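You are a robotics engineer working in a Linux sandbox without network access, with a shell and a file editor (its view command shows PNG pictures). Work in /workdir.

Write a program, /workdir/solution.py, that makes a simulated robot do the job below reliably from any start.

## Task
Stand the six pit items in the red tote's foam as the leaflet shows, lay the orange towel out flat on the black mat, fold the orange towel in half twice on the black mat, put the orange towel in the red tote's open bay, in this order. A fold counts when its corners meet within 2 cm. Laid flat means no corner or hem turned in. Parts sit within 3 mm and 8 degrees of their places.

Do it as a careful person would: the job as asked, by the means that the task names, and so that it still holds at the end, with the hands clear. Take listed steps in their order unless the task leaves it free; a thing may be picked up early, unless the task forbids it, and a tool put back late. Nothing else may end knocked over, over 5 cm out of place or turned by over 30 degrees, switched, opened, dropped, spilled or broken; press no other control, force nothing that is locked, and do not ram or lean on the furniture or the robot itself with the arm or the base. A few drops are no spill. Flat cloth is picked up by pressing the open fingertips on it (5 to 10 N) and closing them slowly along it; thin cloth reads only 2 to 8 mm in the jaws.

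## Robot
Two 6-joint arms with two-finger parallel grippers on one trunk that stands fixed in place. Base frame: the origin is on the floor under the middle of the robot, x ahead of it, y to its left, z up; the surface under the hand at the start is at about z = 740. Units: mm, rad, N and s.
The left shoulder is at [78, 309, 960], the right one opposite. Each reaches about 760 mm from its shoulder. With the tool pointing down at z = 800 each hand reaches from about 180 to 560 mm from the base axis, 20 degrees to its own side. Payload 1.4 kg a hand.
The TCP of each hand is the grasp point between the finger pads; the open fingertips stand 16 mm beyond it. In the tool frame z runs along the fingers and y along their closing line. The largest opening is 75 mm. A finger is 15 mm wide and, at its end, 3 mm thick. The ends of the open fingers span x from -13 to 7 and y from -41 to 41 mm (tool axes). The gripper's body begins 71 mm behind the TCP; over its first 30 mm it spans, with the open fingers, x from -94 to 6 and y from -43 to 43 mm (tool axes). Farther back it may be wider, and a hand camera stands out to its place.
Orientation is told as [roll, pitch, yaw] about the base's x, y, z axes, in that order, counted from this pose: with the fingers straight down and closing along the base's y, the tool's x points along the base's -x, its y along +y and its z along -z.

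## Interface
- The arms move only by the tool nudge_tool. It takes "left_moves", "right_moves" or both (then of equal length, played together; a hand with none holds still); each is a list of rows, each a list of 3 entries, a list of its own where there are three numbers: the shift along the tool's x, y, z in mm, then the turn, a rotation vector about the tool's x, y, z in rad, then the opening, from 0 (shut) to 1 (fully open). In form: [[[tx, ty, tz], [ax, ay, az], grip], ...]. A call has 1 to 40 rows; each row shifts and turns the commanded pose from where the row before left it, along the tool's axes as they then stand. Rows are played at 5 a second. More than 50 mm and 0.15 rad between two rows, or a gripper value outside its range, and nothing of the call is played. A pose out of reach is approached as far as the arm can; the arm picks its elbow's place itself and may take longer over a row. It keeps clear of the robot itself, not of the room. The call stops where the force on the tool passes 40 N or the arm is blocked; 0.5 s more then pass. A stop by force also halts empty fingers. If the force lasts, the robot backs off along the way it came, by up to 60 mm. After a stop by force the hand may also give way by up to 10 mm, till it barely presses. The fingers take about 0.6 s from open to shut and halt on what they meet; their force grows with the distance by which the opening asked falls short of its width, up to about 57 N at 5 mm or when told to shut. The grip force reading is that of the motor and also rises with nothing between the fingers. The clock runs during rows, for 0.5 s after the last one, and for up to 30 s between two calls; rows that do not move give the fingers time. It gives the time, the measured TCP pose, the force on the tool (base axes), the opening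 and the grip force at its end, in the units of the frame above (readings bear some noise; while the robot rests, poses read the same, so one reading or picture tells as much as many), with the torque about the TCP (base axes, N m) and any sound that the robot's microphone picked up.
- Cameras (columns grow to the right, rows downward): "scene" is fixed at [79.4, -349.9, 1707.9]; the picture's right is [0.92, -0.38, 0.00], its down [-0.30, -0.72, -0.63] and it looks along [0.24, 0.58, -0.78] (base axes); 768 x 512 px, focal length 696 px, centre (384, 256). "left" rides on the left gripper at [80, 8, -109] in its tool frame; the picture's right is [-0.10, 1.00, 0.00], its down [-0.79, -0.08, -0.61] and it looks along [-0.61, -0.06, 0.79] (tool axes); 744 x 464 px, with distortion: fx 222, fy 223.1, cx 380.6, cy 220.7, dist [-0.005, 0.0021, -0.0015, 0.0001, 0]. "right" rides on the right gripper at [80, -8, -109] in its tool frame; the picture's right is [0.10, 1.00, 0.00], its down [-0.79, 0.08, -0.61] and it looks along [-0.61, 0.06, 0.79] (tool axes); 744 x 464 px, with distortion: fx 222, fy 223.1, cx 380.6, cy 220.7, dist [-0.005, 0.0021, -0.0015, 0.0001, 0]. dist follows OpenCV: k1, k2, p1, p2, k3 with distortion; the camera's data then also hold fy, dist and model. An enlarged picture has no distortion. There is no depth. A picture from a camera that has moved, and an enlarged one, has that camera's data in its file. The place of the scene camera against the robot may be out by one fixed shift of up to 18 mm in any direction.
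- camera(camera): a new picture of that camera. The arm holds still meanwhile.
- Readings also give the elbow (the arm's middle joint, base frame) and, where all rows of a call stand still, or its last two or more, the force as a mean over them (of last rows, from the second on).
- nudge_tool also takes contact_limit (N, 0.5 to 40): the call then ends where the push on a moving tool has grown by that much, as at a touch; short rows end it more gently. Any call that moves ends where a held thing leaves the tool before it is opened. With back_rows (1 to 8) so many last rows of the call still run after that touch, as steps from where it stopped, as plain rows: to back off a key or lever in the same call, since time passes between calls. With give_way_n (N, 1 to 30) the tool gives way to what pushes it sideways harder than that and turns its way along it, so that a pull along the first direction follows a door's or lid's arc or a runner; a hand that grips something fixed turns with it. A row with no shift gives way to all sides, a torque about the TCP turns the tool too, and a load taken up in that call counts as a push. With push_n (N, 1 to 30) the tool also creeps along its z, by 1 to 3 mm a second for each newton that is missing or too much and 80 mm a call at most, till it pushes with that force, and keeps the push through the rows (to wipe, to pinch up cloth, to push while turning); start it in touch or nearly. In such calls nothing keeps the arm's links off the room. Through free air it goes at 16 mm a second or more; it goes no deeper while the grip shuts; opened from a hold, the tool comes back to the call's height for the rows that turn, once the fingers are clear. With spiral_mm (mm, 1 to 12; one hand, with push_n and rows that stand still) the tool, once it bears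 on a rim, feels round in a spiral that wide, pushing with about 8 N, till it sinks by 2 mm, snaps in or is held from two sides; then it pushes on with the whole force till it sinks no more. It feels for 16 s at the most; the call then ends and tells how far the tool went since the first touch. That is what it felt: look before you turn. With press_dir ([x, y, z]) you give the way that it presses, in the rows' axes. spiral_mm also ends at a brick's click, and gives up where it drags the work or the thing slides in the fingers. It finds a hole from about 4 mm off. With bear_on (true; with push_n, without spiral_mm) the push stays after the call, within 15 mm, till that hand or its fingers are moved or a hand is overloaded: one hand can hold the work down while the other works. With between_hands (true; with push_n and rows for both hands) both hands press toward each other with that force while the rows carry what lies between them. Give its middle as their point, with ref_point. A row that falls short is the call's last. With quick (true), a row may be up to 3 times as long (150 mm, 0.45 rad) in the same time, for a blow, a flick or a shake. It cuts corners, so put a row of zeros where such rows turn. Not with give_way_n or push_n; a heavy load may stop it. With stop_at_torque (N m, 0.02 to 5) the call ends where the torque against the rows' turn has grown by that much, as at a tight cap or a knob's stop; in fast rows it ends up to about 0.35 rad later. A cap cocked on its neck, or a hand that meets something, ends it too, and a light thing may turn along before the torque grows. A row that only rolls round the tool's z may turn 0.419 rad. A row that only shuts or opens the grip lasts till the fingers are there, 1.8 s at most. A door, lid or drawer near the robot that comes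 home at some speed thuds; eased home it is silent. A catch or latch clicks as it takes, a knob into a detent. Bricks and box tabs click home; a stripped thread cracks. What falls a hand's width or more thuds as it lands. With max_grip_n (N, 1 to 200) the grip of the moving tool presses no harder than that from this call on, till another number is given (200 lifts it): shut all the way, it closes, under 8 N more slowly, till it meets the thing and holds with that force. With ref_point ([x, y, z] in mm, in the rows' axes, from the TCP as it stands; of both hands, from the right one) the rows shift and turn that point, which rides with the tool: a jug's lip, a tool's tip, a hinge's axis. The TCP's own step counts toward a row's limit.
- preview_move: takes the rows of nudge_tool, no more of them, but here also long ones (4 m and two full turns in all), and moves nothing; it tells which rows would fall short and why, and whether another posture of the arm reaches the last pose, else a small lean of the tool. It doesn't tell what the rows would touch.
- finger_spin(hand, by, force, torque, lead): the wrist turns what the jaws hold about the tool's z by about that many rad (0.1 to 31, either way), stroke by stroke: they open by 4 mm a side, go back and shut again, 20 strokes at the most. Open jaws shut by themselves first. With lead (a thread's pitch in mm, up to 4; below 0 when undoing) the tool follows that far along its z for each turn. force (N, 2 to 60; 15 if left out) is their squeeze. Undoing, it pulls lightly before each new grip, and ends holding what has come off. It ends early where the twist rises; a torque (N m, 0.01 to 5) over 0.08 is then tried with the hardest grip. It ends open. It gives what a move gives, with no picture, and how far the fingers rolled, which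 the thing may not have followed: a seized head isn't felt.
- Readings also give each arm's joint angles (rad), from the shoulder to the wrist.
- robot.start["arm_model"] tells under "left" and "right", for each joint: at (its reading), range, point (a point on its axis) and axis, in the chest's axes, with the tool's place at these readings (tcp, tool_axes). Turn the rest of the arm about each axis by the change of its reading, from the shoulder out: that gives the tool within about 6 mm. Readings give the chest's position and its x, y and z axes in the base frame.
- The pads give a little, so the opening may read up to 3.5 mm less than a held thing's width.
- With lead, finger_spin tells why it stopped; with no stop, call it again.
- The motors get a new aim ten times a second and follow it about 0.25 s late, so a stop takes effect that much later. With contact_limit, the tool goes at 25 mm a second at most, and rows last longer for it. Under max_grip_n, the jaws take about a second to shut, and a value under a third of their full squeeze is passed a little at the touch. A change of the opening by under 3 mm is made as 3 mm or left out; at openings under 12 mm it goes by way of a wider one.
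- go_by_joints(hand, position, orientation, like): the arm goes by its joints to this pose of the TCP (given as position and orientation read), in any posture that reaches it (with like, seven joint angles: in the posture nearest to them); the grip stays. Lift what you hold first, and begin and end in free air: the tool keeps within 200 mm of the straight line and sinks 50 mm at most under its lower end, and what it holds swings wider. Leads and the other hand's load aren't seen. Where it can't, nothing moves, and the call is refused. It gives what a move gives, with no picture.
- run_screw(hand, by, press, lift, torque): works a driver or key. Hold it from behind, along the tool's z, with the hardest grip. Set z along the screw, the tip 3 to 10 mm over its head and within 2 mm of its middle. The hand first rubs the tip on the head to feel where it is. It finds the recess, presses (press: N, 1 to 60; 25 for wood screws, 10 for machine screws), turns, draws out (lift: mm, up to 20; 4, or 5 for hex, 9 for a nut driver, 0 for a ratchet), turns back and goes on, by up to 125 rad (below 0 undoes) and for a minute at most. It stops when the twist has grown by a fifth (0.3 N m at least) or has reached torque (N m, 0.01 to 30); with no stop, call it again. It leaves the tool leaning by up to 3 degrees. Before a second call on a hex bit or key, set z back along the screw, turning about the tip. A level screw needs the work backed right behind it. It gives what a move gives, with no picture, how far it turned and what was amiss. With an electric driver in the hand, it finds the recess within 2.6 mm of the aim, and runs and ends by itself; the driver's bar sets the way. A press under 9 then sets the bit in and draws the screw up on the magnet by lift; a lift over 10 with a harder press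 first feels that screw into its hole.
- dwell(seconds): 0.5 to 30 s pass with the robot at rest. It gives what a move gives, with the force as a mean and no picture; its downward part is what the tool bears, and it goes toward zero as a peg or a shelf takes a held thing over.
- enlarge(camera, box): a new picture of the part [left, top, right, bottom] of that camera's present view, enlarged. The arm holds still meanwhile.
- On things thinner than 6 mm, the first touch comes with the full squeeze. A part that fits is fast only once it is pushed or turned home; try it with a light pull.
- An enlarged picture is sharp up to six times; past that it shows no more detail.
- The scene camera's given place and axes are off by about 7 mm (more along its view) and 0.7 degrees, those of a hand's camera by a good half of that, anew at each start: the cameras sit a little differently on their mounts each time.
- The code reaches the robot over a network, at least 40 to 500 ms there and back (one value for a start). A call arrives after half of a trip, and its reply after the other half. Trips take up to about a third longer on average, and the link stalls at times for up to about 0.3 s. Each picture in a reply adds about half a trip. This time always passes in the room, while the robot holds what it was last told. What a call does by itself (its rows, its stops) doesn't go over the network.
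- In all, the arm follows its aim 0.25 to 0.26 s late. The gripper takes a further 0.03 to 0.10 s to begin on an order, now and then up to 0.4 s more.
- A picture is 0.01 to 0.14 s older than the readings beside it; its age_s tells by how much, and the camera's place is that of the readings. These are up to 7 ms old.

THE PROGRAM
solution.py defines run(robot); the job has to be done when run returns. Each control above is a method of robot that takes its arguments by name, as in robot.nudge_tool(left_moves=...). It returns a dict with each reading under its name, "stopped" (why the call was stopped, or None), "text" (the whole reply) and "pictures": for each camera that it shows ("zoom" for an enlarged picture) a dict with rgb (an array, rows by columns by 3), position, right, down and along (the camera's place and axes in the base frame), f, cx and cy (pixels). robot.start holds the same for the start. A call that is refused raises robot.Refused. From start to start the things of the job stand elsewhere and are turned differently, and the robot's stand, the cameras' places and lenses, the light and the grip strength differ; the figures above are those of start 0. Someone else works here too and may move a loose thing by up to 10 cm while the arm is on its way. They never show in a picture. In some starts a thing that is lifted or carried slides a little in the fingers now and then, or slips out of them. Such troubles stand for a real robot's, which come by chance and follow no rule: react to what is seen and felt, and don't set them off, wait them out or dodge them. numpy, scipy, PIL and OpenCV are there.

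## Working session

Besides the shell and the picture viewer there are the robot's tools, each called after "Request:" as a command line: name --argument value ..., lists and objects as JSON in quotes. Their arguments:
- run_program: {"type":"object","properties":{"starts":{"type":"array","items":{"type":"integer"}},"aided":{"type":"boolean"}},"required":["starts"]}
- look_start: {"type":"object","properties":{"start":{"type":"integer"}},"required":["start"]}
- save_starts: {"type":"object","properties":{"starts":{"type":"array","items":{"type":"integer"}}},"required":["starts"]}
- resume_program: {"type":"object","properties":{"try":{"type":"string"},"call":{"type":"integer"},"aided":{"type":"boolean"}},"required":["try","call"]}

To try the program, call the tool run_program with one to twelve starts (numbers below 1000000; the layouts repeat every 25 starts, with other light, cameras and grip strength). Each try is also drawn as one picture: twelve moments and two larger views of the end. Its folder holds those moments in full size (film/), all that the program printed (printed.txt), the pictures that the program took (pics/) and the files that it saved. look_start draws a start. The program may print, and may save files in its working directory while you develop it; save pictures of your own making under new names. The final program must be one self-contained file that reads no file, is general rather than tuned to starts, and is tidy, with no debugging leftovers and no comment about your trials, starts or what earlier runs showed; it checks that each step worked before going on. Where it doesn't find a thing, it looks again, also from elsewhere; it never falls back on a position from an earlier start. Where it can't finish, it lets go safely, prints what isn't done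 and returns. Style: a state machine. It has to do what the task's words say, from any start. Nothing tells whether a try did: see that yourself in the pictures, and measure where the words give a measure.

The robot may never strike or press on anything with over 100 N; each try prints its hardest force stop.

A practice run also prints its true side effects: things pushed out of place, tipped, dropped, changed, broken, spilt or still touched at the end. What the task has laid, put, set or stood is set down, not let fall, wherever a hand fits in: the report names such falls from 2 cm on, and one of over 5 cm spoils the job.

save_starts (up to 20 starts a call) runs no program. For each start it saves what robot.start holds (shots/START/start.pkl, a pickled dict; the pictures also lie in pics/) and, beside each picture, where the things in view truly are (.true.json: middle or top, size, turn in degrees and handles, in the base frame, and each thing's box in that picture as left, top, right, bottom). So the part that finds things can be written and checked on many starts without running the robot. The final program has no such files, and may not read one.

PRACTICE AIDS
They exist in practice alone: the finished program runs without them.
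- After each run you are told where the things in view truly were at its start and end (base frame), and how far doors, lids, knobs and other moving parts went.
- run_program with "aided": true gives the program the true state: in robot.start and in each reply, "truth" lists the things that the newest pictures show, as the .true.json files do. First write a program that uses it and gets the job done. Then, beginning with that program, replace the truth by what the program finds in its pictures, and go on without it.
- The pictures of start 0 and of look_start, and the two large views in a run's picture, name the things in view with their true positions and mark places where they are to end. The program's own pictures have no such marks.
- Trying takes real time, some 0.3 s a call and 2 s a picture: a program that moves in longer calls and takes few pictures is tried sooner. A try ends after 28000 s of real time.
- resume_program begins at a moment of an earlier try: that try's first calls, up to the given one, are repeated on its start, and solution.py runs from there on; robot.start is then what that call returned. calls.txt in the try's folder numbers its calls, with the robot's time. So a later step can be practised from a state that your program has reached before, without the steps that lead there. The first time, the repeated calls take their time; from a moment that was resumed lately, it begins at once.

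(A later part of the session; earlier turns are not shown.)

```bash
cd /workdir/dev; cat ttrace.py tw.py e13.py X T L; cat fx.py; cat ed.py e_.py | head -60
```

```text
LIMIT=1100; VERB=0
def tw(tag=''):
    r=wtruth('orange towel')
    if r is None: return
    c,o=r; dbg('TOWEL',tag,c.astype(int).tolist(),o); return c
def film(rig,tag='',cam='scene'):
    if 'orange towel' not in SPY.truth: return
    p=rig.look(cam); return tw(tag)
def _wrapc(cls,n,after=None,before=None):
    f=getattr(cls,n)
    def g(self,*a,**k):
        if before: before(self,*a,**k)
        r=f(self,*a,**k)
        if after: after(self,r,*a,**k)
        return r
    setattr(cls,n,g)
def _cs(c): return f'({c.place[0]:.0f},{c.place[1]:.0f} a{np.degrees(c.angle):.0f} b{c.blunt:.0f})'
_wrapc(Spread,'__init__',lambda s,r,*a,**k:VERB and (dbg('  SPREAD area %.2f open %d'%(s.area/112000,s.open_ended.sum()),*map(_cs,s.corners)),tw()))
_wrapc(ClothHands,'pinch_at',lambda s,r,ts,*a,**k:[dbg('  PINCH',h,(T@inverse(FROM_TIPS))[:2,3].round(),'closing',np.degrees(heading(T[:3,1])).round(),'lean',np.degrees(np.arcsin(-T[2,0])).round(),'width',s.rig.width(h),'tips',s.tips(h).round()) for h,T in ts.items()])
_wrapc(ClothHands,'stretch',lambda s,r,*a,**k:(dbg('  SPAN',r),film(s.rig,'stretched')))
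_wrapc(ClothHands,'sweep',lambda s,r,ways,*a,**k:dbg('  swept',*[f'{h[0]} {np.round(ways[h][-1])} {s.tips(h).round()} lean {np.degrees(np.arccos(-s.rig.tool(h)[2,2])):.0f} w{s.rig.width(h)}' for h in ways]))
_wrapc(ClothHands,'release',before=lambda s,*a:film(s.rig,'before release'))
def gap(tag):
    if 'orange towel' not in SPY.truth: return
    c=wtruth('orange towel')[0]; c=c[np.lexsort((c[:,2],(c[:,1]-c[:,1].min())//200))]; g=max(length(a[:2]-b[:2]) for a in c for b in c)
    dbg('   GAP',tag,*([int(g),(c[1:]-c[0]).astype(int).tolist()] if g<150 else ['pairs',(c[1::2]-c[::2]).astype(int).tolist()]),'at',c[0])
_wrapc(ClothHands,'steer',lambda s,r,ways,*a,**k:dbg('  steered',*[f'{h[0]} {np.round(ways[h][-1][0])} {s.tips(h).round()} f{s.rig.tool(h)[:3,2].round(2)} w{s.rig.width(h)}' for h in ways]))
_wrapc(ClothHands,'survey',lambda s,r,*a,**k:(dbg('  BOX %.2f'%(r.area/112000),*[np.round(x) for x in r.box(np.pi/2)[::2]],*map(_cs,r.corners)),tw(),gap('survey') if len(a)>1 else 0))
def _near(p):
    r=wtruth('orange towel')
    return [] if r is None else [(c-at_height(p,0.)).round().astype(int).tolist() for c in r[0] if length(c[:2]-p)<110]
_wrapc(Folder,'seen_corner',lambda s,r,h,*a:dbg('  corner',h[0],r.round(),'true-seen',*_near(r)))
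def _rs(machine,patience):
    state=machine.begin
    while state is not None and patience>0 and time.time()-SPY.t0<LIMIT:
        it=getattr(machine,'item',None)
        dbg('STATE',state.__name__,it.name if it else '',wtruth(it.name) if it else '','call',SPY.n,'real %.0f'%(time.time()-SPY.t0))
        try: state=state()
        except StepFailed as failure:
            print(f"Setback: {failure}."); state,patience=machine.recover,patience-1
run_states=_rs
def prep(robot):
    rig=Rig(robot); rig.filled=set(ITEMS)
    run_states(Settler(rig),2)
    P=Packer(rig)
    for it in ITEMS.values(): P.note(it,P.pocket(it))
    for h in HANDS: rig.look(h)
    for it in ITEMS.values(): P.note(it,P.pocket(it))
    return rig
@harness
def run(robot):
    F=Folder(prep(robot)); run_states(F,1); print(F.undone())
#!/bin/bash
cd /workdir/dev; printf "@harness\ndef run(robot):\n    $1\n" > e12.py; python3 build.py tw.py ttrace.py fx.py e12.py
#!/bin/bash
for f in /workdir/runs/$1*/log.txt; do echo "== $f"; grep -v "^ *\[\|fix \|^ *[~^]*$" $f | sed 's/, /,/g;s/\.\([] ]\)/\1/g;s/  */ /g' | awk '$0!=p{print} {p=$0}' | cut -c1-${2:-170}; done
#!/bin/bash
grep -v "camera=\|fix \|^ *[~^]*$" /workdir/runs/$1*/log.txt | sed 's/press_dir=\[[^]]*\]//;s/nudge_tool//;s/the force on the tool changed.*/CONTACT/;s/; the commanded pose.*//;s/max_grip_n=[0-9]*//' | cut -c1-${2:-170}
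def gaps(tag):
    c=tw(tag); dbg('   DIST',{f'{i}{j}':int(length(c[i]-c[j])) for i,j in itertools.combinations(range(4),2)},'call',SPY.n,'real %.0f'%(time.time()-SPY.t0)); return c
def drape(C,places,along,half,toward,opening=52,shift=0):
    rig=C.rig; tools={}
    for h,p in places.items():
        tools[h],cost=C.pinch_pose(h,p,along+np.pi/2,insist=10); rig.go(h,shifted(tools[h],80*UP),opening=opening); rig.look(h)
        C.skew[h]=np.pi/2
    C.pinch_at(tools,opening)
    if len(places)==1: rig.rest(OTHER[h])
    def m(*steps): return {h:[at_height(p+(s+shift)*bearing(toward),z) for s,z in steps] for h,p in places.items()}
    C.sweep(m((-shift,half*0.8),(0,half+15)),along,speed=15); rig.call('dwell',seconds=1); film(rig,'hanging'); film(rig,'hanging',h)
    C.sweep(m((10,half-18),(45,half-35),(half*0.75,half*0.45),(half+15,28)),along,speed=12); film(rig,'laid',h)
    C.release(*places)

def classic(C,h,closing,opening,mv=(3,0),st=(2,1),inset=15,side=62,zend=35):
    rig=C.rig; c=gaps('before')[:,:2]
    def ends(c):
        a,b=c[list(mv)].mean(0),c[list(st)].mean(0); d=unit(b-a); n=np.array([-d[1],d[0]]); return a,b,d,n*-np.sign(n[0])
    a,b,d,n=ends(c)
    p0=a+side*n+inset*d
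    tool,cost=C.pinch_pose(h,p0,heading(d)+closing,insist=10); rig.go(h,shifted(tool,80*UP),opening=opening); rig.look(h)
    C.skew[h]=closing; C.pinch_at({h:tool},opening)
    p1=b+side*n-inset*d
    C.sweep({h:[at_height(p0+s*(p1-p0),z) for s,z in ((0.1,80),(0.3,150),(0.55,170),(0.75,125))]},heading(d),speed=15)
    film(rig,'midway',h); c=film(rig,'midway')[:,:2]
    p1=c[list(st)].mean(0)+side*n-inset*d
    C.sweep({h:[at_height(p1-15*d,zend+20),at_height(p1,zend)]},heading(d),speed=12); film(rig,'laid',h)
    C.release(h); C.survey(np.zeros(2)); gaps('fold2'); film(rig,'end')

def rigid(C,tools,toward,steps,speed=12):
    rig=C.rig; aims={}
    axis=at_height(bearing(toward+np.pi/2),0.)
    for h,T in tools.items():
        p=(T@inverse(FROM_TIPS))[:2,3]
        ts=[pose(at_height(p+s*bearing(toward),z),from_rotvec(axis*np.radians(t))@T[:3,:3])@FROM_TIPS for s,z,t in steps]
        aims[h]=[rig.calibration.reading_for(h,t) for t in ts]
        q,m=solve_joints(h,np.array(aims[h])); cl=rig.clearance(h,q,('towel',),5)
        if m.min()<0.03 or cl.min()<0: dbg('   !!',h,steps,m.round(2),cl.round()); return False
    rig.pass_through(aims,speed); return True
def grab(C,places,closing,opening=52,**k):
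    rig=C.rig; tools={}
    for h,p in places.items():
        tools[h],cost=C.pinch_pose(h,p,closing,insist=10); rig.go(h,shifted(tools[h],80*UP),opening=opening); rig.look(h)
    C.pinch_at(tools,opening,**k); return tools
def shear(rig,tag,toward,order):
    rig.snapshot('scene'); c=wtruth('orange towel')[0]; c=c[list(order)]
    dbg('   SHEAR',tag,'len',(-(c[:,:2]-c[0,:2])@bearing(toward)).round(),'side',((c[:,:2]-c[0,:2])@bearing(toward+np.pi/2)).round(),'z',c[:,2],'at',c[0,:2],'call',SPY.n)
def fold2(robot,opening,squeeze,side,tilt,push=8,zend=45):
    rig=prep(robot); C=ClothHands(rig); h='left'
    c=gaps('strip')[:,:2]; along=heading(c[0]+c[3]-c[1]-c[2])
    p=c.mean(0)-side*bearing(along-np.pi/2)
    tools=grab(C,{h:p},along,opening,squeeze=squeeze,push=push); to=along
    rigid(C,tools,to,[(0,120,0),(0,190,0)] ,20) or rigid(C,{h:shifted(tools[h],np.array([-80,30,0]))},to,[(0,150,0),(0,225,0)],20)
    order=(0,3,2,1)
    shear(rig,'lifted',to,order)
    yaw=np.pi-along; to=np.pi
    tools={h:pose([0,40,0],turn_about(2,yaw)@tools[h][:3,:3])@FROM_TIPS}
    for st in ([(-130,215,tilt)],[(-130,185,tilt),(-80,140,tilt)],[(-20,100,tilt*0.7),(50,zend,30)]):
        if rigid(C,tools,to,st): shear(rig,st[-1],to,order)
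        film(rig,'',h)
    C.release(h); shear(rig,'END',to,order); C.view(h,np.array([30,40.]),220); gaps('fold2')
def over(robot,opening,inset,squeeze,zend,back,side=55,tilt=0):
    rig=prep(robot); C=ClothHands(rig); h='left'
    c=gaps('strip')[:,:2]; a,b=(c[1]+c[2])/2,(c[0]+c[3])/2; to=heading(b-a); d=bearing(to); n=bearing(to+np.pi/2)
    a,b=b,a; to+=np.pi; d=-d; order=(2,1,0,3)
    p=a+side*n+inset*d
    tool=pose(at_height(p,0.),tool_turn(to+np.pi/2,0.42))@FROM_TIPS
    rig.go(h,shifted(tool,80*UP),opening=opening); rig.look(h); tools={h:tool}; C.pinch_at(tools,opening,squeeze=squeeze)
    E=length(b-a)-inset-back
    rigid(C,tools,to,[(5,50,0),(50,120,0),(130,160,0),(200,125,-15)],15); shear(rig,'mid',to,order); film(rig,'',h)
    c=tw()[:,:2]; b2=(c[1]+c[2])/2; E+=(b2-b)@d; tools={h:shifted(tool,at_height(n*((b2-b)@n),0.))}
    rigid(C,tools,to,[(E-25,zend+40,tilt),(E,zend,tilt)]); shear(rig,'laid',to,order); film(rig,'',h)
    dbg('tips',C.tips(h).round(),'target',b2)
    D=at_height(d,0.)@rig.calibration.base[:3,:3]
    rig.play({h:[shifted(rig.aim[h],s*D+z*UP) for s,z in ((3,0),(8,0),(14,2),(22,6),(30,20),(35,40),(35,60))]},{h:(14,28,42,56,70,70,70)}); rig.load[h]=None
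    shear(rig,'END',to,order); C.view(h,b2-60*d,220); gaps('fold2'); film(rig)
def flip(robot,t0=-10,push=8,opening=52,inset=22,squeeze=200,zend=38,back=8,side=45,tilt=25,lean=22,fix=-13,out=((1,0),(3,0),(6,0),(12,0),(22,2),(32,10),(35,30),(35,60))):
    rig=prep(robot); C=ClothHands(rig); h='left'
    c=gaps('strip')[:,:2]; a,b=(c[1]+c[2])/2,(c[0]+c[3])/2; to=heading(b-a); d=bearing(to); n=bearing(to+np.pi/2); order=(3,0,1,2)
    p=a+side*n+inset*d
    tool=pose(at_height(p,0.),tool_turn(to-np.pi/2,np.radians(lean)))@FROM_TIPS
    rig.go(h,shifted(tool,80*UP),opening=opening); rig.look(h); tools={h:tool}; C.pinch_at({h:pose(at_height(p,0.),from_rotvec(at_height(n,0.)*np.radians(t0))@tool[:3,:3])@FROM_TIPS},opening,squeeze=squeeze,push=push); film(rig,'',h)
    E=length(b-a)-inset-back-inset
    rigid(C,tools,to,[(15,50,0),(60,110,10),(130,145,25),(200,125,45)],15); shear(rig,'mid',to,order); film(rig,'',h)
    c=tw()[:,:2]; b2=(c[0]+c[3])/2; E+=(b2-b)@d; tools={h:shifted(tool,at_height(n*((b2-b)@n+fix),0.))}
    rigid(C,tools,to,[(E-25,zend+35,tilt),(E,zend,tilt)]); shear(rig,'laid',to,order); film(rig,'',h)
    dbg('tips',C.tips(h).round(),'target',b2)
    D=at_height(d,0.)@rig.calibration.base[:3,:3]
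    rig.play({h:[shifted(rig.aim[h],s*D+z*UP) for s,z in out]},{h:np.minimum(np.arange(1,len(out)+1)*12,45)}); rig.load[h]=None
    shear(rig,'END',to,order); C.view(h,b2-90*d+60*n,220); gaps('fold2')
    return rig,C
def laydown(robot,opening=52,inset=36,squeeze=200,zend=28,back=58,side=45,lean=10,start=(-60,110),high=25):
    rig=prep(robot); C=ClothHands(rig); h='left'
    c=gaps('strip')[:,:2]; b,a=(c[1]+c[2])/2,(c[0]+c[3])/2; to=heading(b-a); d=bearing(to); n=bearing(to-np.pi/2); order=(1,2,3,0)
    p=a+side*n+inset*d
    tool=pose(at_height(p,0.),tool_turn(to+np.pi/2,np.radians(lean)))@FROM_TIPS
    rig.go(h,shifted(tool,80*UP),opening=opening); rig.look(h); C.pinch_at({h:tool},opening,squeeze=squeeze)
    def go(o,steps,speed=15):
        ts=[pose(at_height(o+s*d,z),tool_turn(to+np.pi/2,np.radians(l)))@FROM_TIPS for s,z,l in steps]
        aims=[rig.calibration.reading_for(h,t) for t in ts]; q,m=solve_joints(h,np.array(aims))
        if m.min()<0.03: dbg('!!',steps,m.round(2))
        rig.pass_through({h:aims},speed); shear(rig,steps[-1],to,order)
    o=np.array(start,float)
    go(o,[(-20,150,lean+10),(60,300,45),(0,385,60)],22); rig.call('dwell',seconds=1); film(rig)
    go(o,[(0,350,55),(40,305,48),(120,225,35)]); film(rig)
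    go(o,[(195,150,25)]); film(rig); film(rig,'',h)
    c=tw()[:,:2]; o=(c[1]+c[2])/2+side*n
    go(o,[(150,125,20),(95,80,15),(back,zend,lean)],12); film(rig,'',h)
    D=at_height(d,0.)@rig.calibration.base[:3,:3]
    out=((0,0),(-4,0),(-9,0),(-14,0),(-19,0),(-24,3),(-26,20),(-26,60))
    rig.play({h:[shifted(rig.aim[h],s*D+z*UP) for s,z in out]},{h:(12,20,30,40,50,60,60,60)}); rig.load[h]=None
    shear(rig,'END',to,order); C.view(h,o+90*d,220); gaps('fold2')
    return rig,C

def aimed(rig,h,place,toward,tilt,opening=10,near=None):
    """fingers point along 'toward' by tilt; closing in that plane"""
    lean,flipd,dt=choices(np.radians(np.arange(-60,61,4)),[0,np.pi],np.radians(np.arange(-40,41,4)))
    R=from_rotvec(-(tilt+dt)[:,None]*at_height(bearing(toward+np.pi/2),0.))@tool_turn(toward+np.pi/2+flipd,lean)
    T=pose(place,R)@FROM_TIPS; q,m=rig.solve(h,T)
    cost=lean**2+20*dt**2+30*np.maximum(.12-m,0)+4*np.maximum(.25-m,0)
    if near is not None: cost+=length(to_rotvec(R@near[:3,:3].T))**2
    i=cost.argmin(); dbg('   aimed',np.round(place),'lean',np.degrees(lean[i]).round(),'dt',np.degrees(dt[i]).round(),'m',m[i].round(2),'cl',rig.clearance(h,q[i],('towel','table'),opening).round())
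    return T[i]
def stow(rig,C,tilt=45,opening=55,deep=12,squeeze=200,lift=38,push=6,side=0):
    h='right'; tilt=np.radians(tilt)
    sp=C.survey(np.array([40,80.]),10); c=tw()[:,:2].mean(0)
    (cx,cy),(w,l),ang=cv2.minAreaRect(np.float32(sp.rim)); ang=np.radians(ang)+(np.pi/2 if l>w else 0); w,l=sorted((w,l)); d=bearing(ang)*np.sign(bearing(ang)@(c-[cx,cy])); to=heading(d); n=bearing(to+np.pi/2)
    dbg('package',cx,cy,w,l,np.degrees(to)); rig.rest('left'); order=(3,0,1,2)
    p=np.array([cx,cy])+(deep-l/2)*d-side*n; z0=opening/2*np.sin(tilt)
    T=aimed(rig,h,at_height(p,z0),to,tilt,opening); D=at_height(d,0.)
    rig.go(h,shifted(T,70*UP-25*D),opening=opening); rig.look(h)
    rig.move(h,shifted(T,25*UP-22*D)); rig.settle(h,shifted(T,15*UP-22*D),within=1.5,tries=3); rig.lower(h,shifted(T,-2*UP-22*D)); dbg('low',C.tips(h),z0)
    rig.shift(h,24*D,speed=6); dbg('in',C.tips(h)); film(rig,'',h)
    y=T[:3,1]*-np.sign(T[2,1]); Y=y@rig.calibration.base[:3,:3]; sh=np.linspace(0,1,10)[1:]
    rig.play({h:[shifted(rig.aim[h],s*opening/2*Y) for s in sh]},{h:(1-sh)*opening},max_grip_n=squeeze); rig.grip(h,0,2); rig.load[h]=NO_POINTS
    dbg('grip',rig.width(h),C.tips(h)); shear(rig,'gripped',to,order); film(rig,'',h)
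    p=C.tips(h)[:2]
    for marks in ([(*p,18,to),(36,-150,20,np.pi/2),(36,-215,lift,np.pi/2)],[(36,-330,lift,np.pi/2)],[(36,-420,22,np.pi/2),(36,-468,10,np.pi/2)]):
        ts=[]
        for x,y,z,a in marks: T=aimed(rig,h,[x,y,z],a,tilt,near=T); ts.append(T)
        rig.pass_through({h:[rig.calibration.reading_for(h,t) for t in ts]},14); shear(rig,'drag',np.pi/2,order); film(rig,'',h)
    D=np.array([0,1.,0])@rig.calibration.base[:3,:3]
    rig.play({h:[shifted(rig.aim[h],s*D+z*UP) for s,z in ((3,3),(6,6),(9,9),(12,12),(0,14),(-12,22),(-20,50),(-20,80))]},{h:(18,26,34,42,42,42,42,42)}); rig.load[h]=None
    shear(rig,'STOWED',np.pi/2,order); rig.blocks.pop('towel'); C.view(h,np.array([36,-390.]),260); gaps('stowed')
def stack(rig,tag):
    rig.snapshot('scene'); c=wtruth('orange towel')[0][[3,0,1,2]]; dbg('  STACK',tag,'along',c[1:,1]-c[0,1],'side',c[1:,0]-c[0,0],'z',c[:,2],'at',c[0,:2],'call',SPY.n); return c
def stroke(rig,C,h,p,by,z,opening=0,toward=np.pi/2):
    T=C.holding_pose(h,at_height(p,z),toward,0,opening)[0]
    rig.move(h,shifted(T,35*UP),opening=opening); rig.move(h,T,speed=10); rig.settle(h,T,within=1.5,tries=2); a=C.tips(h); F=rig.readings[h+'_wrist_force']
    rig.shift(h,at_height(by,0.),speed=4); b=C.tips(h); rig.shift(h,35*UP); dbg('  stroke',a.round(),b.round(),F)
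    return stack(rig,'')
def strokes(robot):
    rig=prep(robot); C=ClothHands(rig); h='left'; c=stack(rig,'start')
    C.hover(h,C.holding_pose(h,np.array([85,130,0.]),np.pi/2,0)[0]); rig.look(h)
    for z in (27,23,19): c=stroke(rig,C,h,c[3,:2]+[-25,-30],np.array([0,10.]),z)
    c=stroke(rig,C,h,c[3,:2]+[-25,-30],np.array([0,-15.]),14)
    for z in (26,20): c=stroke(rig,C,h,c[3,:2]+[-25,-150],np.array([0,14.]),z)
    C.view(h,np.array([60,100.]),200)
def hangs(robot,trials):
    rig=prep(robot); F=Folder(rig); C=F.cloth; F.folds=2; stack(rig,'start')
    F.spread=C.survey(np.array([40,80.]),4); F.take_ridge(); h=F.hand; stack(rig,'gripped'); u=np.pi/2; x=0
    C.steer({h:[(at_height(C.tips(h),24.),u,.78),(np.array([x,-200,24.]),u,.78)]}); rig.look(h)
    for z,t in trials:
        t=np.radians(t); y=-200+max(z-60,0)*(1 if z>150 else .7)
        C.steer({h:[(np.array([x,-190,80.]),u,(t+.78)/2),(np.array([x,y,z]),u,t)]}); stack(rig,f'up {z}'); rig.look('scene',np.array([[x-90,-250,0],[x+90,30,0],[x,y,z]]))
        C.steer({h:[(np.array([x,y-15,z-30]),u,t),(np.array([x,-185,60.]),u,t),(np.array([x,-205,20.]),u,.78)]},12); stack(rig,'down')
    C.slip_off([h],u,BACK_OUT); stack(rig,'released'); C.view(h,np.array([x,-100.]),200)
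def grasps(robot,trials):
    rig=prep(robot); F=Folder(rig); C=F.cloth; F.folds=2; stack(rig,'start'); at=np.array([40,80.]); u=np.pi/2; x=0
    for k,f,z,t in trials:
        K[:]=k,f; dbg('TRIAL',k,f,z,t); t=np.radians(t)
        F.spread=C.survey(at,4); F.take_ridge(); h=F.hand; stack(rig,f'gripped w{rig.width(h)}'); rig.look(h)
        C.steer({h:[(at_height(C.tips(h),34.),u,.78),(np.array([x,-200,34.]),u,.78)]}); y=-200+z-60
        C.steer({h:[(np.array([x,-190,80.]),u,(t+.78)/2),(np.array([x,y,z]),u,t)]}); stack(rig,f'up {z}')
        C.steer({h:[(np.array([x,y-15,z-30]),u,t),(np.array([x,-185,60.]),u,t),(np.array([x,-205,20.]),u,.78)]},12)
        C.slip_off([h],u,BACK_OUT); stack(rig,'released'); at=np.array([x,-110.])
    C.view(h,at,200)
import glob
class Ed:
    def __init__(s,n): s.f=glob.glob(f'/workdir/src/{n}_*.py')[0] if isinstance(n,int) or n.isdigit() else n; s.s=open(s.f).read()
    def rep(s,a,b):
        assert s.s.count(a)==1,(s.s.count(a),a); s.s=s.s.replace(a,b); return s.save()
    def span(s,a,z,b):
        assert s.s.count(a)==1,(s.s.count(a),a); i=s.s.index(a); j=s.s.index(z,i+1) if z else len(s.s); s.s=s.s[:i]+b+s.s[j:]; return s.save()
    def before(s,a,b): return s.rep(a,b+a)
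    def save(s): open(s.f,'w').write(s.s); return s
from ed import Ed
e=Ed(55)
e.rep("/ 2 * to_lower_finger)}, {hand: openings})","/ 2 * K[0] * to_lower_finger)}, {hand: openings},\n                 max_grip_n=K[1])")
e.rep("RIDGE_OPENING, RIDGE_TILT = 55.0, 0.78","RIDGE_OPENING, RIDGE_TILT = 55.0, 0.78\nK = [1, 200]")
```

```bash
cd /workdir/dev; cat harness.py build.py; ls ../runs | tail -20; ls ../runs/034_start2; ls ../runs/049_start2
```

```text
import sys, os, time, pickle, traceback, io
class Spy:
    def __init__(s, robot):
        s.r = robot; s.start = robot.start; s.Refused = robot.Refused; s.n = 0; s.truth = {}; s.t0=time.time(); s.rig=None
        s.upd(robot.start); s.log=open('log.txt','w',buffering=1)
    def upd(s, r):
        for t in r.get('truth') or []: s.truth[t['name']] = t
    def __getattr__(s, name):
        def f(**k):
            t = time.time(); r = getattr(s.r, name)(**k); s.n += 1; s.upd(r)
            o = f'  [{s.n}] {name} '
            for h in ('left','right'):
                if h+'_moves' in k and name=='nudge_tool':
                    o += f"{h[0]}x{len(k[h+'_moves'])} p{r[h+'_position']} F{r[h+'_wrist_force']} w{r[h+'_gripper_width']} g{r[h+'_grip_force']} "
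            o += ' '.join(f'{a}={b}' for a, b in k.items() if not a.endswith('_moves'))
            extra=[l for l in r['text'].split('\n') if not l.startswith(('left_','right_','time_s','chest','taken','enlarged','head pan')) and 'joints allow' not in l]
            s.log.write(o + f" t={r.get('time_s')} real={time.time()-t:.1f} {r['stopped'] or ''} {extra or ''}\n")
            return r
        return f
SPY=None
def dbg(*a): SPY.log.write(' '.join(str(np.round(x,2) if isinstance(x,(np.ndarray,float)) else x) for x in a)+'\n')
def keep(name,obj): pickle.dump(obj,open(name+'.pkl','wb'))
def picdump(p): return dict(camera=p.camera,rgb=p.rgb.astype(np.uint8),focal=p.focal,centre=p.centre,dist=p.dist,frame=p.frame,hidden=p.hidden,locked=p.locked)
def wtruth(name):
    if name not in SPY.truth or 'black mat' not in SPY.truth: return None
    m=SPY.truth['black mat']; W=inverse(flat_pose(m['top'][0],m['top'][1],np.radians(m['yaw']+90),742.)); t=SPY.truth[name]
    if 'own_corners' in t: return carry(W,np.array(t['own_corners'])).round(), t['lies_open']
    return carry(W,np.array([t['centre']]))[0].round(1), t['yaw']-m['yaw']-90, t['tilt']
_see=Calibration.see_station
def _see2(self,p,*a,**k):
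    f=_see(self,p,*a,**k)
    if SPY and SPY.n: dbg(f'     fix {p.camera} {f.matched} {f.share:.2f} d',np.degrees(f.change[:3]).round(1),f.change[3:6].round(1),'sd',np.sqrt(np.diag(f.cov))[3:6].round(1),'tote',self['tote'].round(2))
    return f
Calibration.see_station=_see2
_reg=Rig.register
def _reg2(self,p,*a,**k):
    _reg(self,p,*a,**k)
    d=picdump(p); d['covered']=cv2.imencode('.png',p.covered)[1]; d['truth']=dict(SPY.truth); d['base']=self.calibration.base
    d['tools']={h:self.tool(h) for h in HANDS}; d['widths']={h:self.width(h) for h in HANDS}; d['tote']=self.calibration.tote
    d['rgb']=cv2.imencode('.png',d['rgb'])[1]; d['hidden']=cv2.imencode('.png',d['hidden'])[1]
    keep(f'p{SPY.n:03d}_{p.camera}',d)
    return p
Rig.register=_reg2
_init=Rig.__init__
def _init2(self,robot): _init(self,robot); SPY.rig=self
Rig.__init__=_init2
def harness(fn):
    def run(robot):
        global SPY
        np.set_printoptions(suppress=True,linewidth=200)
        SPY = Spy(robot); out=sys.stdout; sys.stdout=SPY.log
        try: fn(SPY)
        except Exception: SPY.log.write(traceback.format_exc()); out.write(traceback.format_exc()[-200:])
        sys.stdout=out; [print(l.strip()[:150]) for l in open('log.txt') if l.startswith(('Setback','Not done','The pit'))]; print('real %.0f s'%(time.time()-SPY.t0))
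    return run
import glob,sys,symtable,builtins,ast,re
parts=[open(f).read().rstrip()+'\n' for f in sorted(glob.glob('/workdir/src/*.py'))]
code='\n\n'.join(parts)
open('/workdir/dev/lib.py','w').write(code)
def check(code):
    top=symtable.symtable(code,'s','exec')
    known={s.get_name() for s in top.get_symbols() if s.is_assigned() or s.is_imported() or s.is_namespace()}|set(dir(builtins))
    def walk(t):
        for s in t.get_symbols():
            if s.is_referenced() and (s.is_global() or t is top) and s.get_name() not in known|{'self'}: print('UNDEFINED',s.get_name(),'in',t.get_name())
        for c in t.get_children(): walk(c)
    walk(top)
    tree=ast.parse(code)
    defined=set(re.findall(r'def (\w+)',code))|set(re.findall(r'^    (\w+)(?:, (?:\w+))* ?[:=]',code,re.M))
    for n in ast.walk(tree):
        if isinstance(n,ast.Attribute) and isinstance(n.ctx,ast.Store): defined.add(n.attr)
    for n in ast.walk(tree):
        if isinstance(n,ast.Attribute) and n.attr not in defined:
            v=n.value; nm=v.id if isinstance(v,ast.Name) else v.attr if isinstance(v,ast.Attribute) else None
            if nm in('self','rig','picture','calibration','item','transfer','cloth'): print('NO ATTR',nm,n.attr,n.lineno)
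if len(sys.argv)>1:
    if sys.argv[1]!='final':
        code+='\n\n'+open('/workdir/dev/harness.py').read()+''.join('\n\n'+open(f).read() for f in sys.argv[1:])
    open('/workdir/solution.py','w').write(code)
    compile(code,'solution.py','exec')
check(code)
031_start2
032_start2
033_start2
034_start2
035_start2
036_start2
037_start2
038_start2
039_start2
040_start2
041_start2
042_start2
043_start2
044_start2
045_start2
046_start2
047_start2
048_start2
049_start2
050_start2
calls.txt
film
film.png
log.txt
p003_left.pkl
p003_right.pkl
p003_scene.pkl
p004_left.pkl
p005_right.pkl
p006_left.pkl
p007_right.pkl
p009_left.pkl
p011_right.pkl
p054_right.pkl
p055_scene.pkl
p060_left.pkl
p062_left.pkl
pics
printed.txt
solution.py
calls.txt
film
film.png
log.txt
p003_left.pkl
p003_right.pkl
p003_scene.pkl
p004_left.pkl
p005_right.pkl
p006_left.pkl
p007_right.pkl
p010_left.pkl
p013_right.pkl
p021_right.pkl
p030_left.pkl
p032_left.pkl
p035_right.pkl
pics
printed.txt
solution.py
```

```bash
cd /workdir/dev; cat show.py; ./T 046 | tail -32; ls ../runs/046_start2/pics ../runs/045_start2/pics | grep png | tr '\n' ' '
```

```text
import sys,glob,re
from off import *
def show(run,pat='',cols=3,scale=0.6,marks=True):
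    ims=[]
    for f in sorted(glob.glob(f'/workdir/runs/{run}*/p*.pkl')):
        if not re.search(pat,f.split('/')[-1]): continue
        p=loadpic(f); im=bgr(p)
        if marks and 'orange towel' in p.d['truth'] and 'black mat' in p.d['truth']:
            for i,u in enumerate(p.project(wt(p.d['truth'],'orange towel'))):
                cv2.circle(im,np.int32(u).tolist(),4,(0,255,0),1); cv2.putText(im,str(i),np.int32(u+[5,-5]).tolist(),0,0.6,(0,255,0),1)
        cv2.putText(im,f.split('/')[-1][:-4],(5,22),0,0.7,(0,255,255),2); ims.append(im)
    mont(ims,cols,'/tmp/m.png',scale); print(len(ims))
if __name__=='__main__':
    a=sys.argv; show(a[1],a[2] if len(a)>2 else '',int(a[3]) if len(a)>3 else 3,float(a[4]) if len(a)>4 else 0.6)
== /workdir/runs/046_start2/log.txt
STATE begin call 0 real 0
STATE look_at_fingers call 3 real 9
STATE begin call 7 real 19
STATE inspect call 7 real 19
 BOX 0.95 [-27 1] [407 288] (-165,-195 a89 b3) (-158,206 a84 b0) (120,161 a81 b1) (105,-190 a104 b1)
TOWEL [[110,166,5],[108,-191,3],[-165,-193,3],[-156,206,3]] 0.99
STATE plan_first_fold call 13 real 31
STATE take_hem call 13 real 31
 corner l [-160 206] true-seen [4,0,3]
 PINCH left [-138 171] closing 179.0 lean -6.0 width 4.2 tips [-137 164 35]
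 corner r [-166 -193] true-seen [0,1,3]
 PINCH right [-144 -158] closing 179.0 lean 0.0 width 4.0 tips [-145 -157 25]
STATE raise_edge call 31 real 130
 steered l [-110 165 100] [-110 165 101] f[ 0.01 -0.11 -0.99] w4.2 r [-110 -157 100] [-110 -156 107] f[ 0.01 0.01 -1 ] w4.0
STATE lay_over call 32 real 142
 corner l [ 1 201] true-seen [0,0,6]
 corner r [ -4 -195] true-seen [1,0,3]
 steered l [-70 175 63] [-65 176 65] f[-0.28 -0.11 -0.95] w4.0 r [ -75 -150 63] [ -72 -149 71] f[-0.29 0.22 -0.93] w4.0
 corner l [ 1 201] true-seen [0,0,6] [-65,3,71]
 corner r [ -3 -193] true-seen [0,-2,3] [-76,12,65]
 steered l [-45 176 26] [-41 177 28] f[-0.4 -0.11 -0.91] w4.0 r [ -49 -149 26] [ -47 -146 34] f[-0.28 0.32 -0.9 ] w4.0
STATE check_fold call 42 real 193
 BOX 0.46 [-66 6] [412 135] (-119,-204 a66 b5) (-134,202 a90 b1) (-41,212 a127 b0) (-2,198 a96 b0)
TOWEL [[2,201,6],[-1,-192,3],[-38,-187,32],[-57,207,17]] 0.52
 GAP survey pairs [[-37,5,29],[-59,6,11]] at [ -1 -192 3]
STATE plan_second_fold call 47 real 209
Setback: the towel shows no corner where one is needed.
425_scene.png 426_scene.png 427_left.png 428_right.png 429_zoom.png 430_zoom.png 431_left.png 432_right.png 434_left.png 436_left.png 438_left.png 440_left.png 449_right.png 458_left.png 459_right.png 461_left.png 462_right.png 472_left.png 474_left.png 476_left.png 485_left.png 488_left.png 493_left.png 496_right.png 504_right.png 508_right.png 511_right.png 513_right.png 425_scene.png 426_scene.png 427_left.png 428_right.png 429_zoom.png 430_zoom.png 431_left.png 432_right.png 434_left.png 436_left.png 438_left.png 440_left.png 449_right.png 459_left.png 460_right.png 462_left.png 463_right.png 472_left.png 474_left.png 
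```

```bash
cd /workdir/dev; python3 show.py 046 'p03[3-9]|p04' 2 0.8
```

```text
6
```

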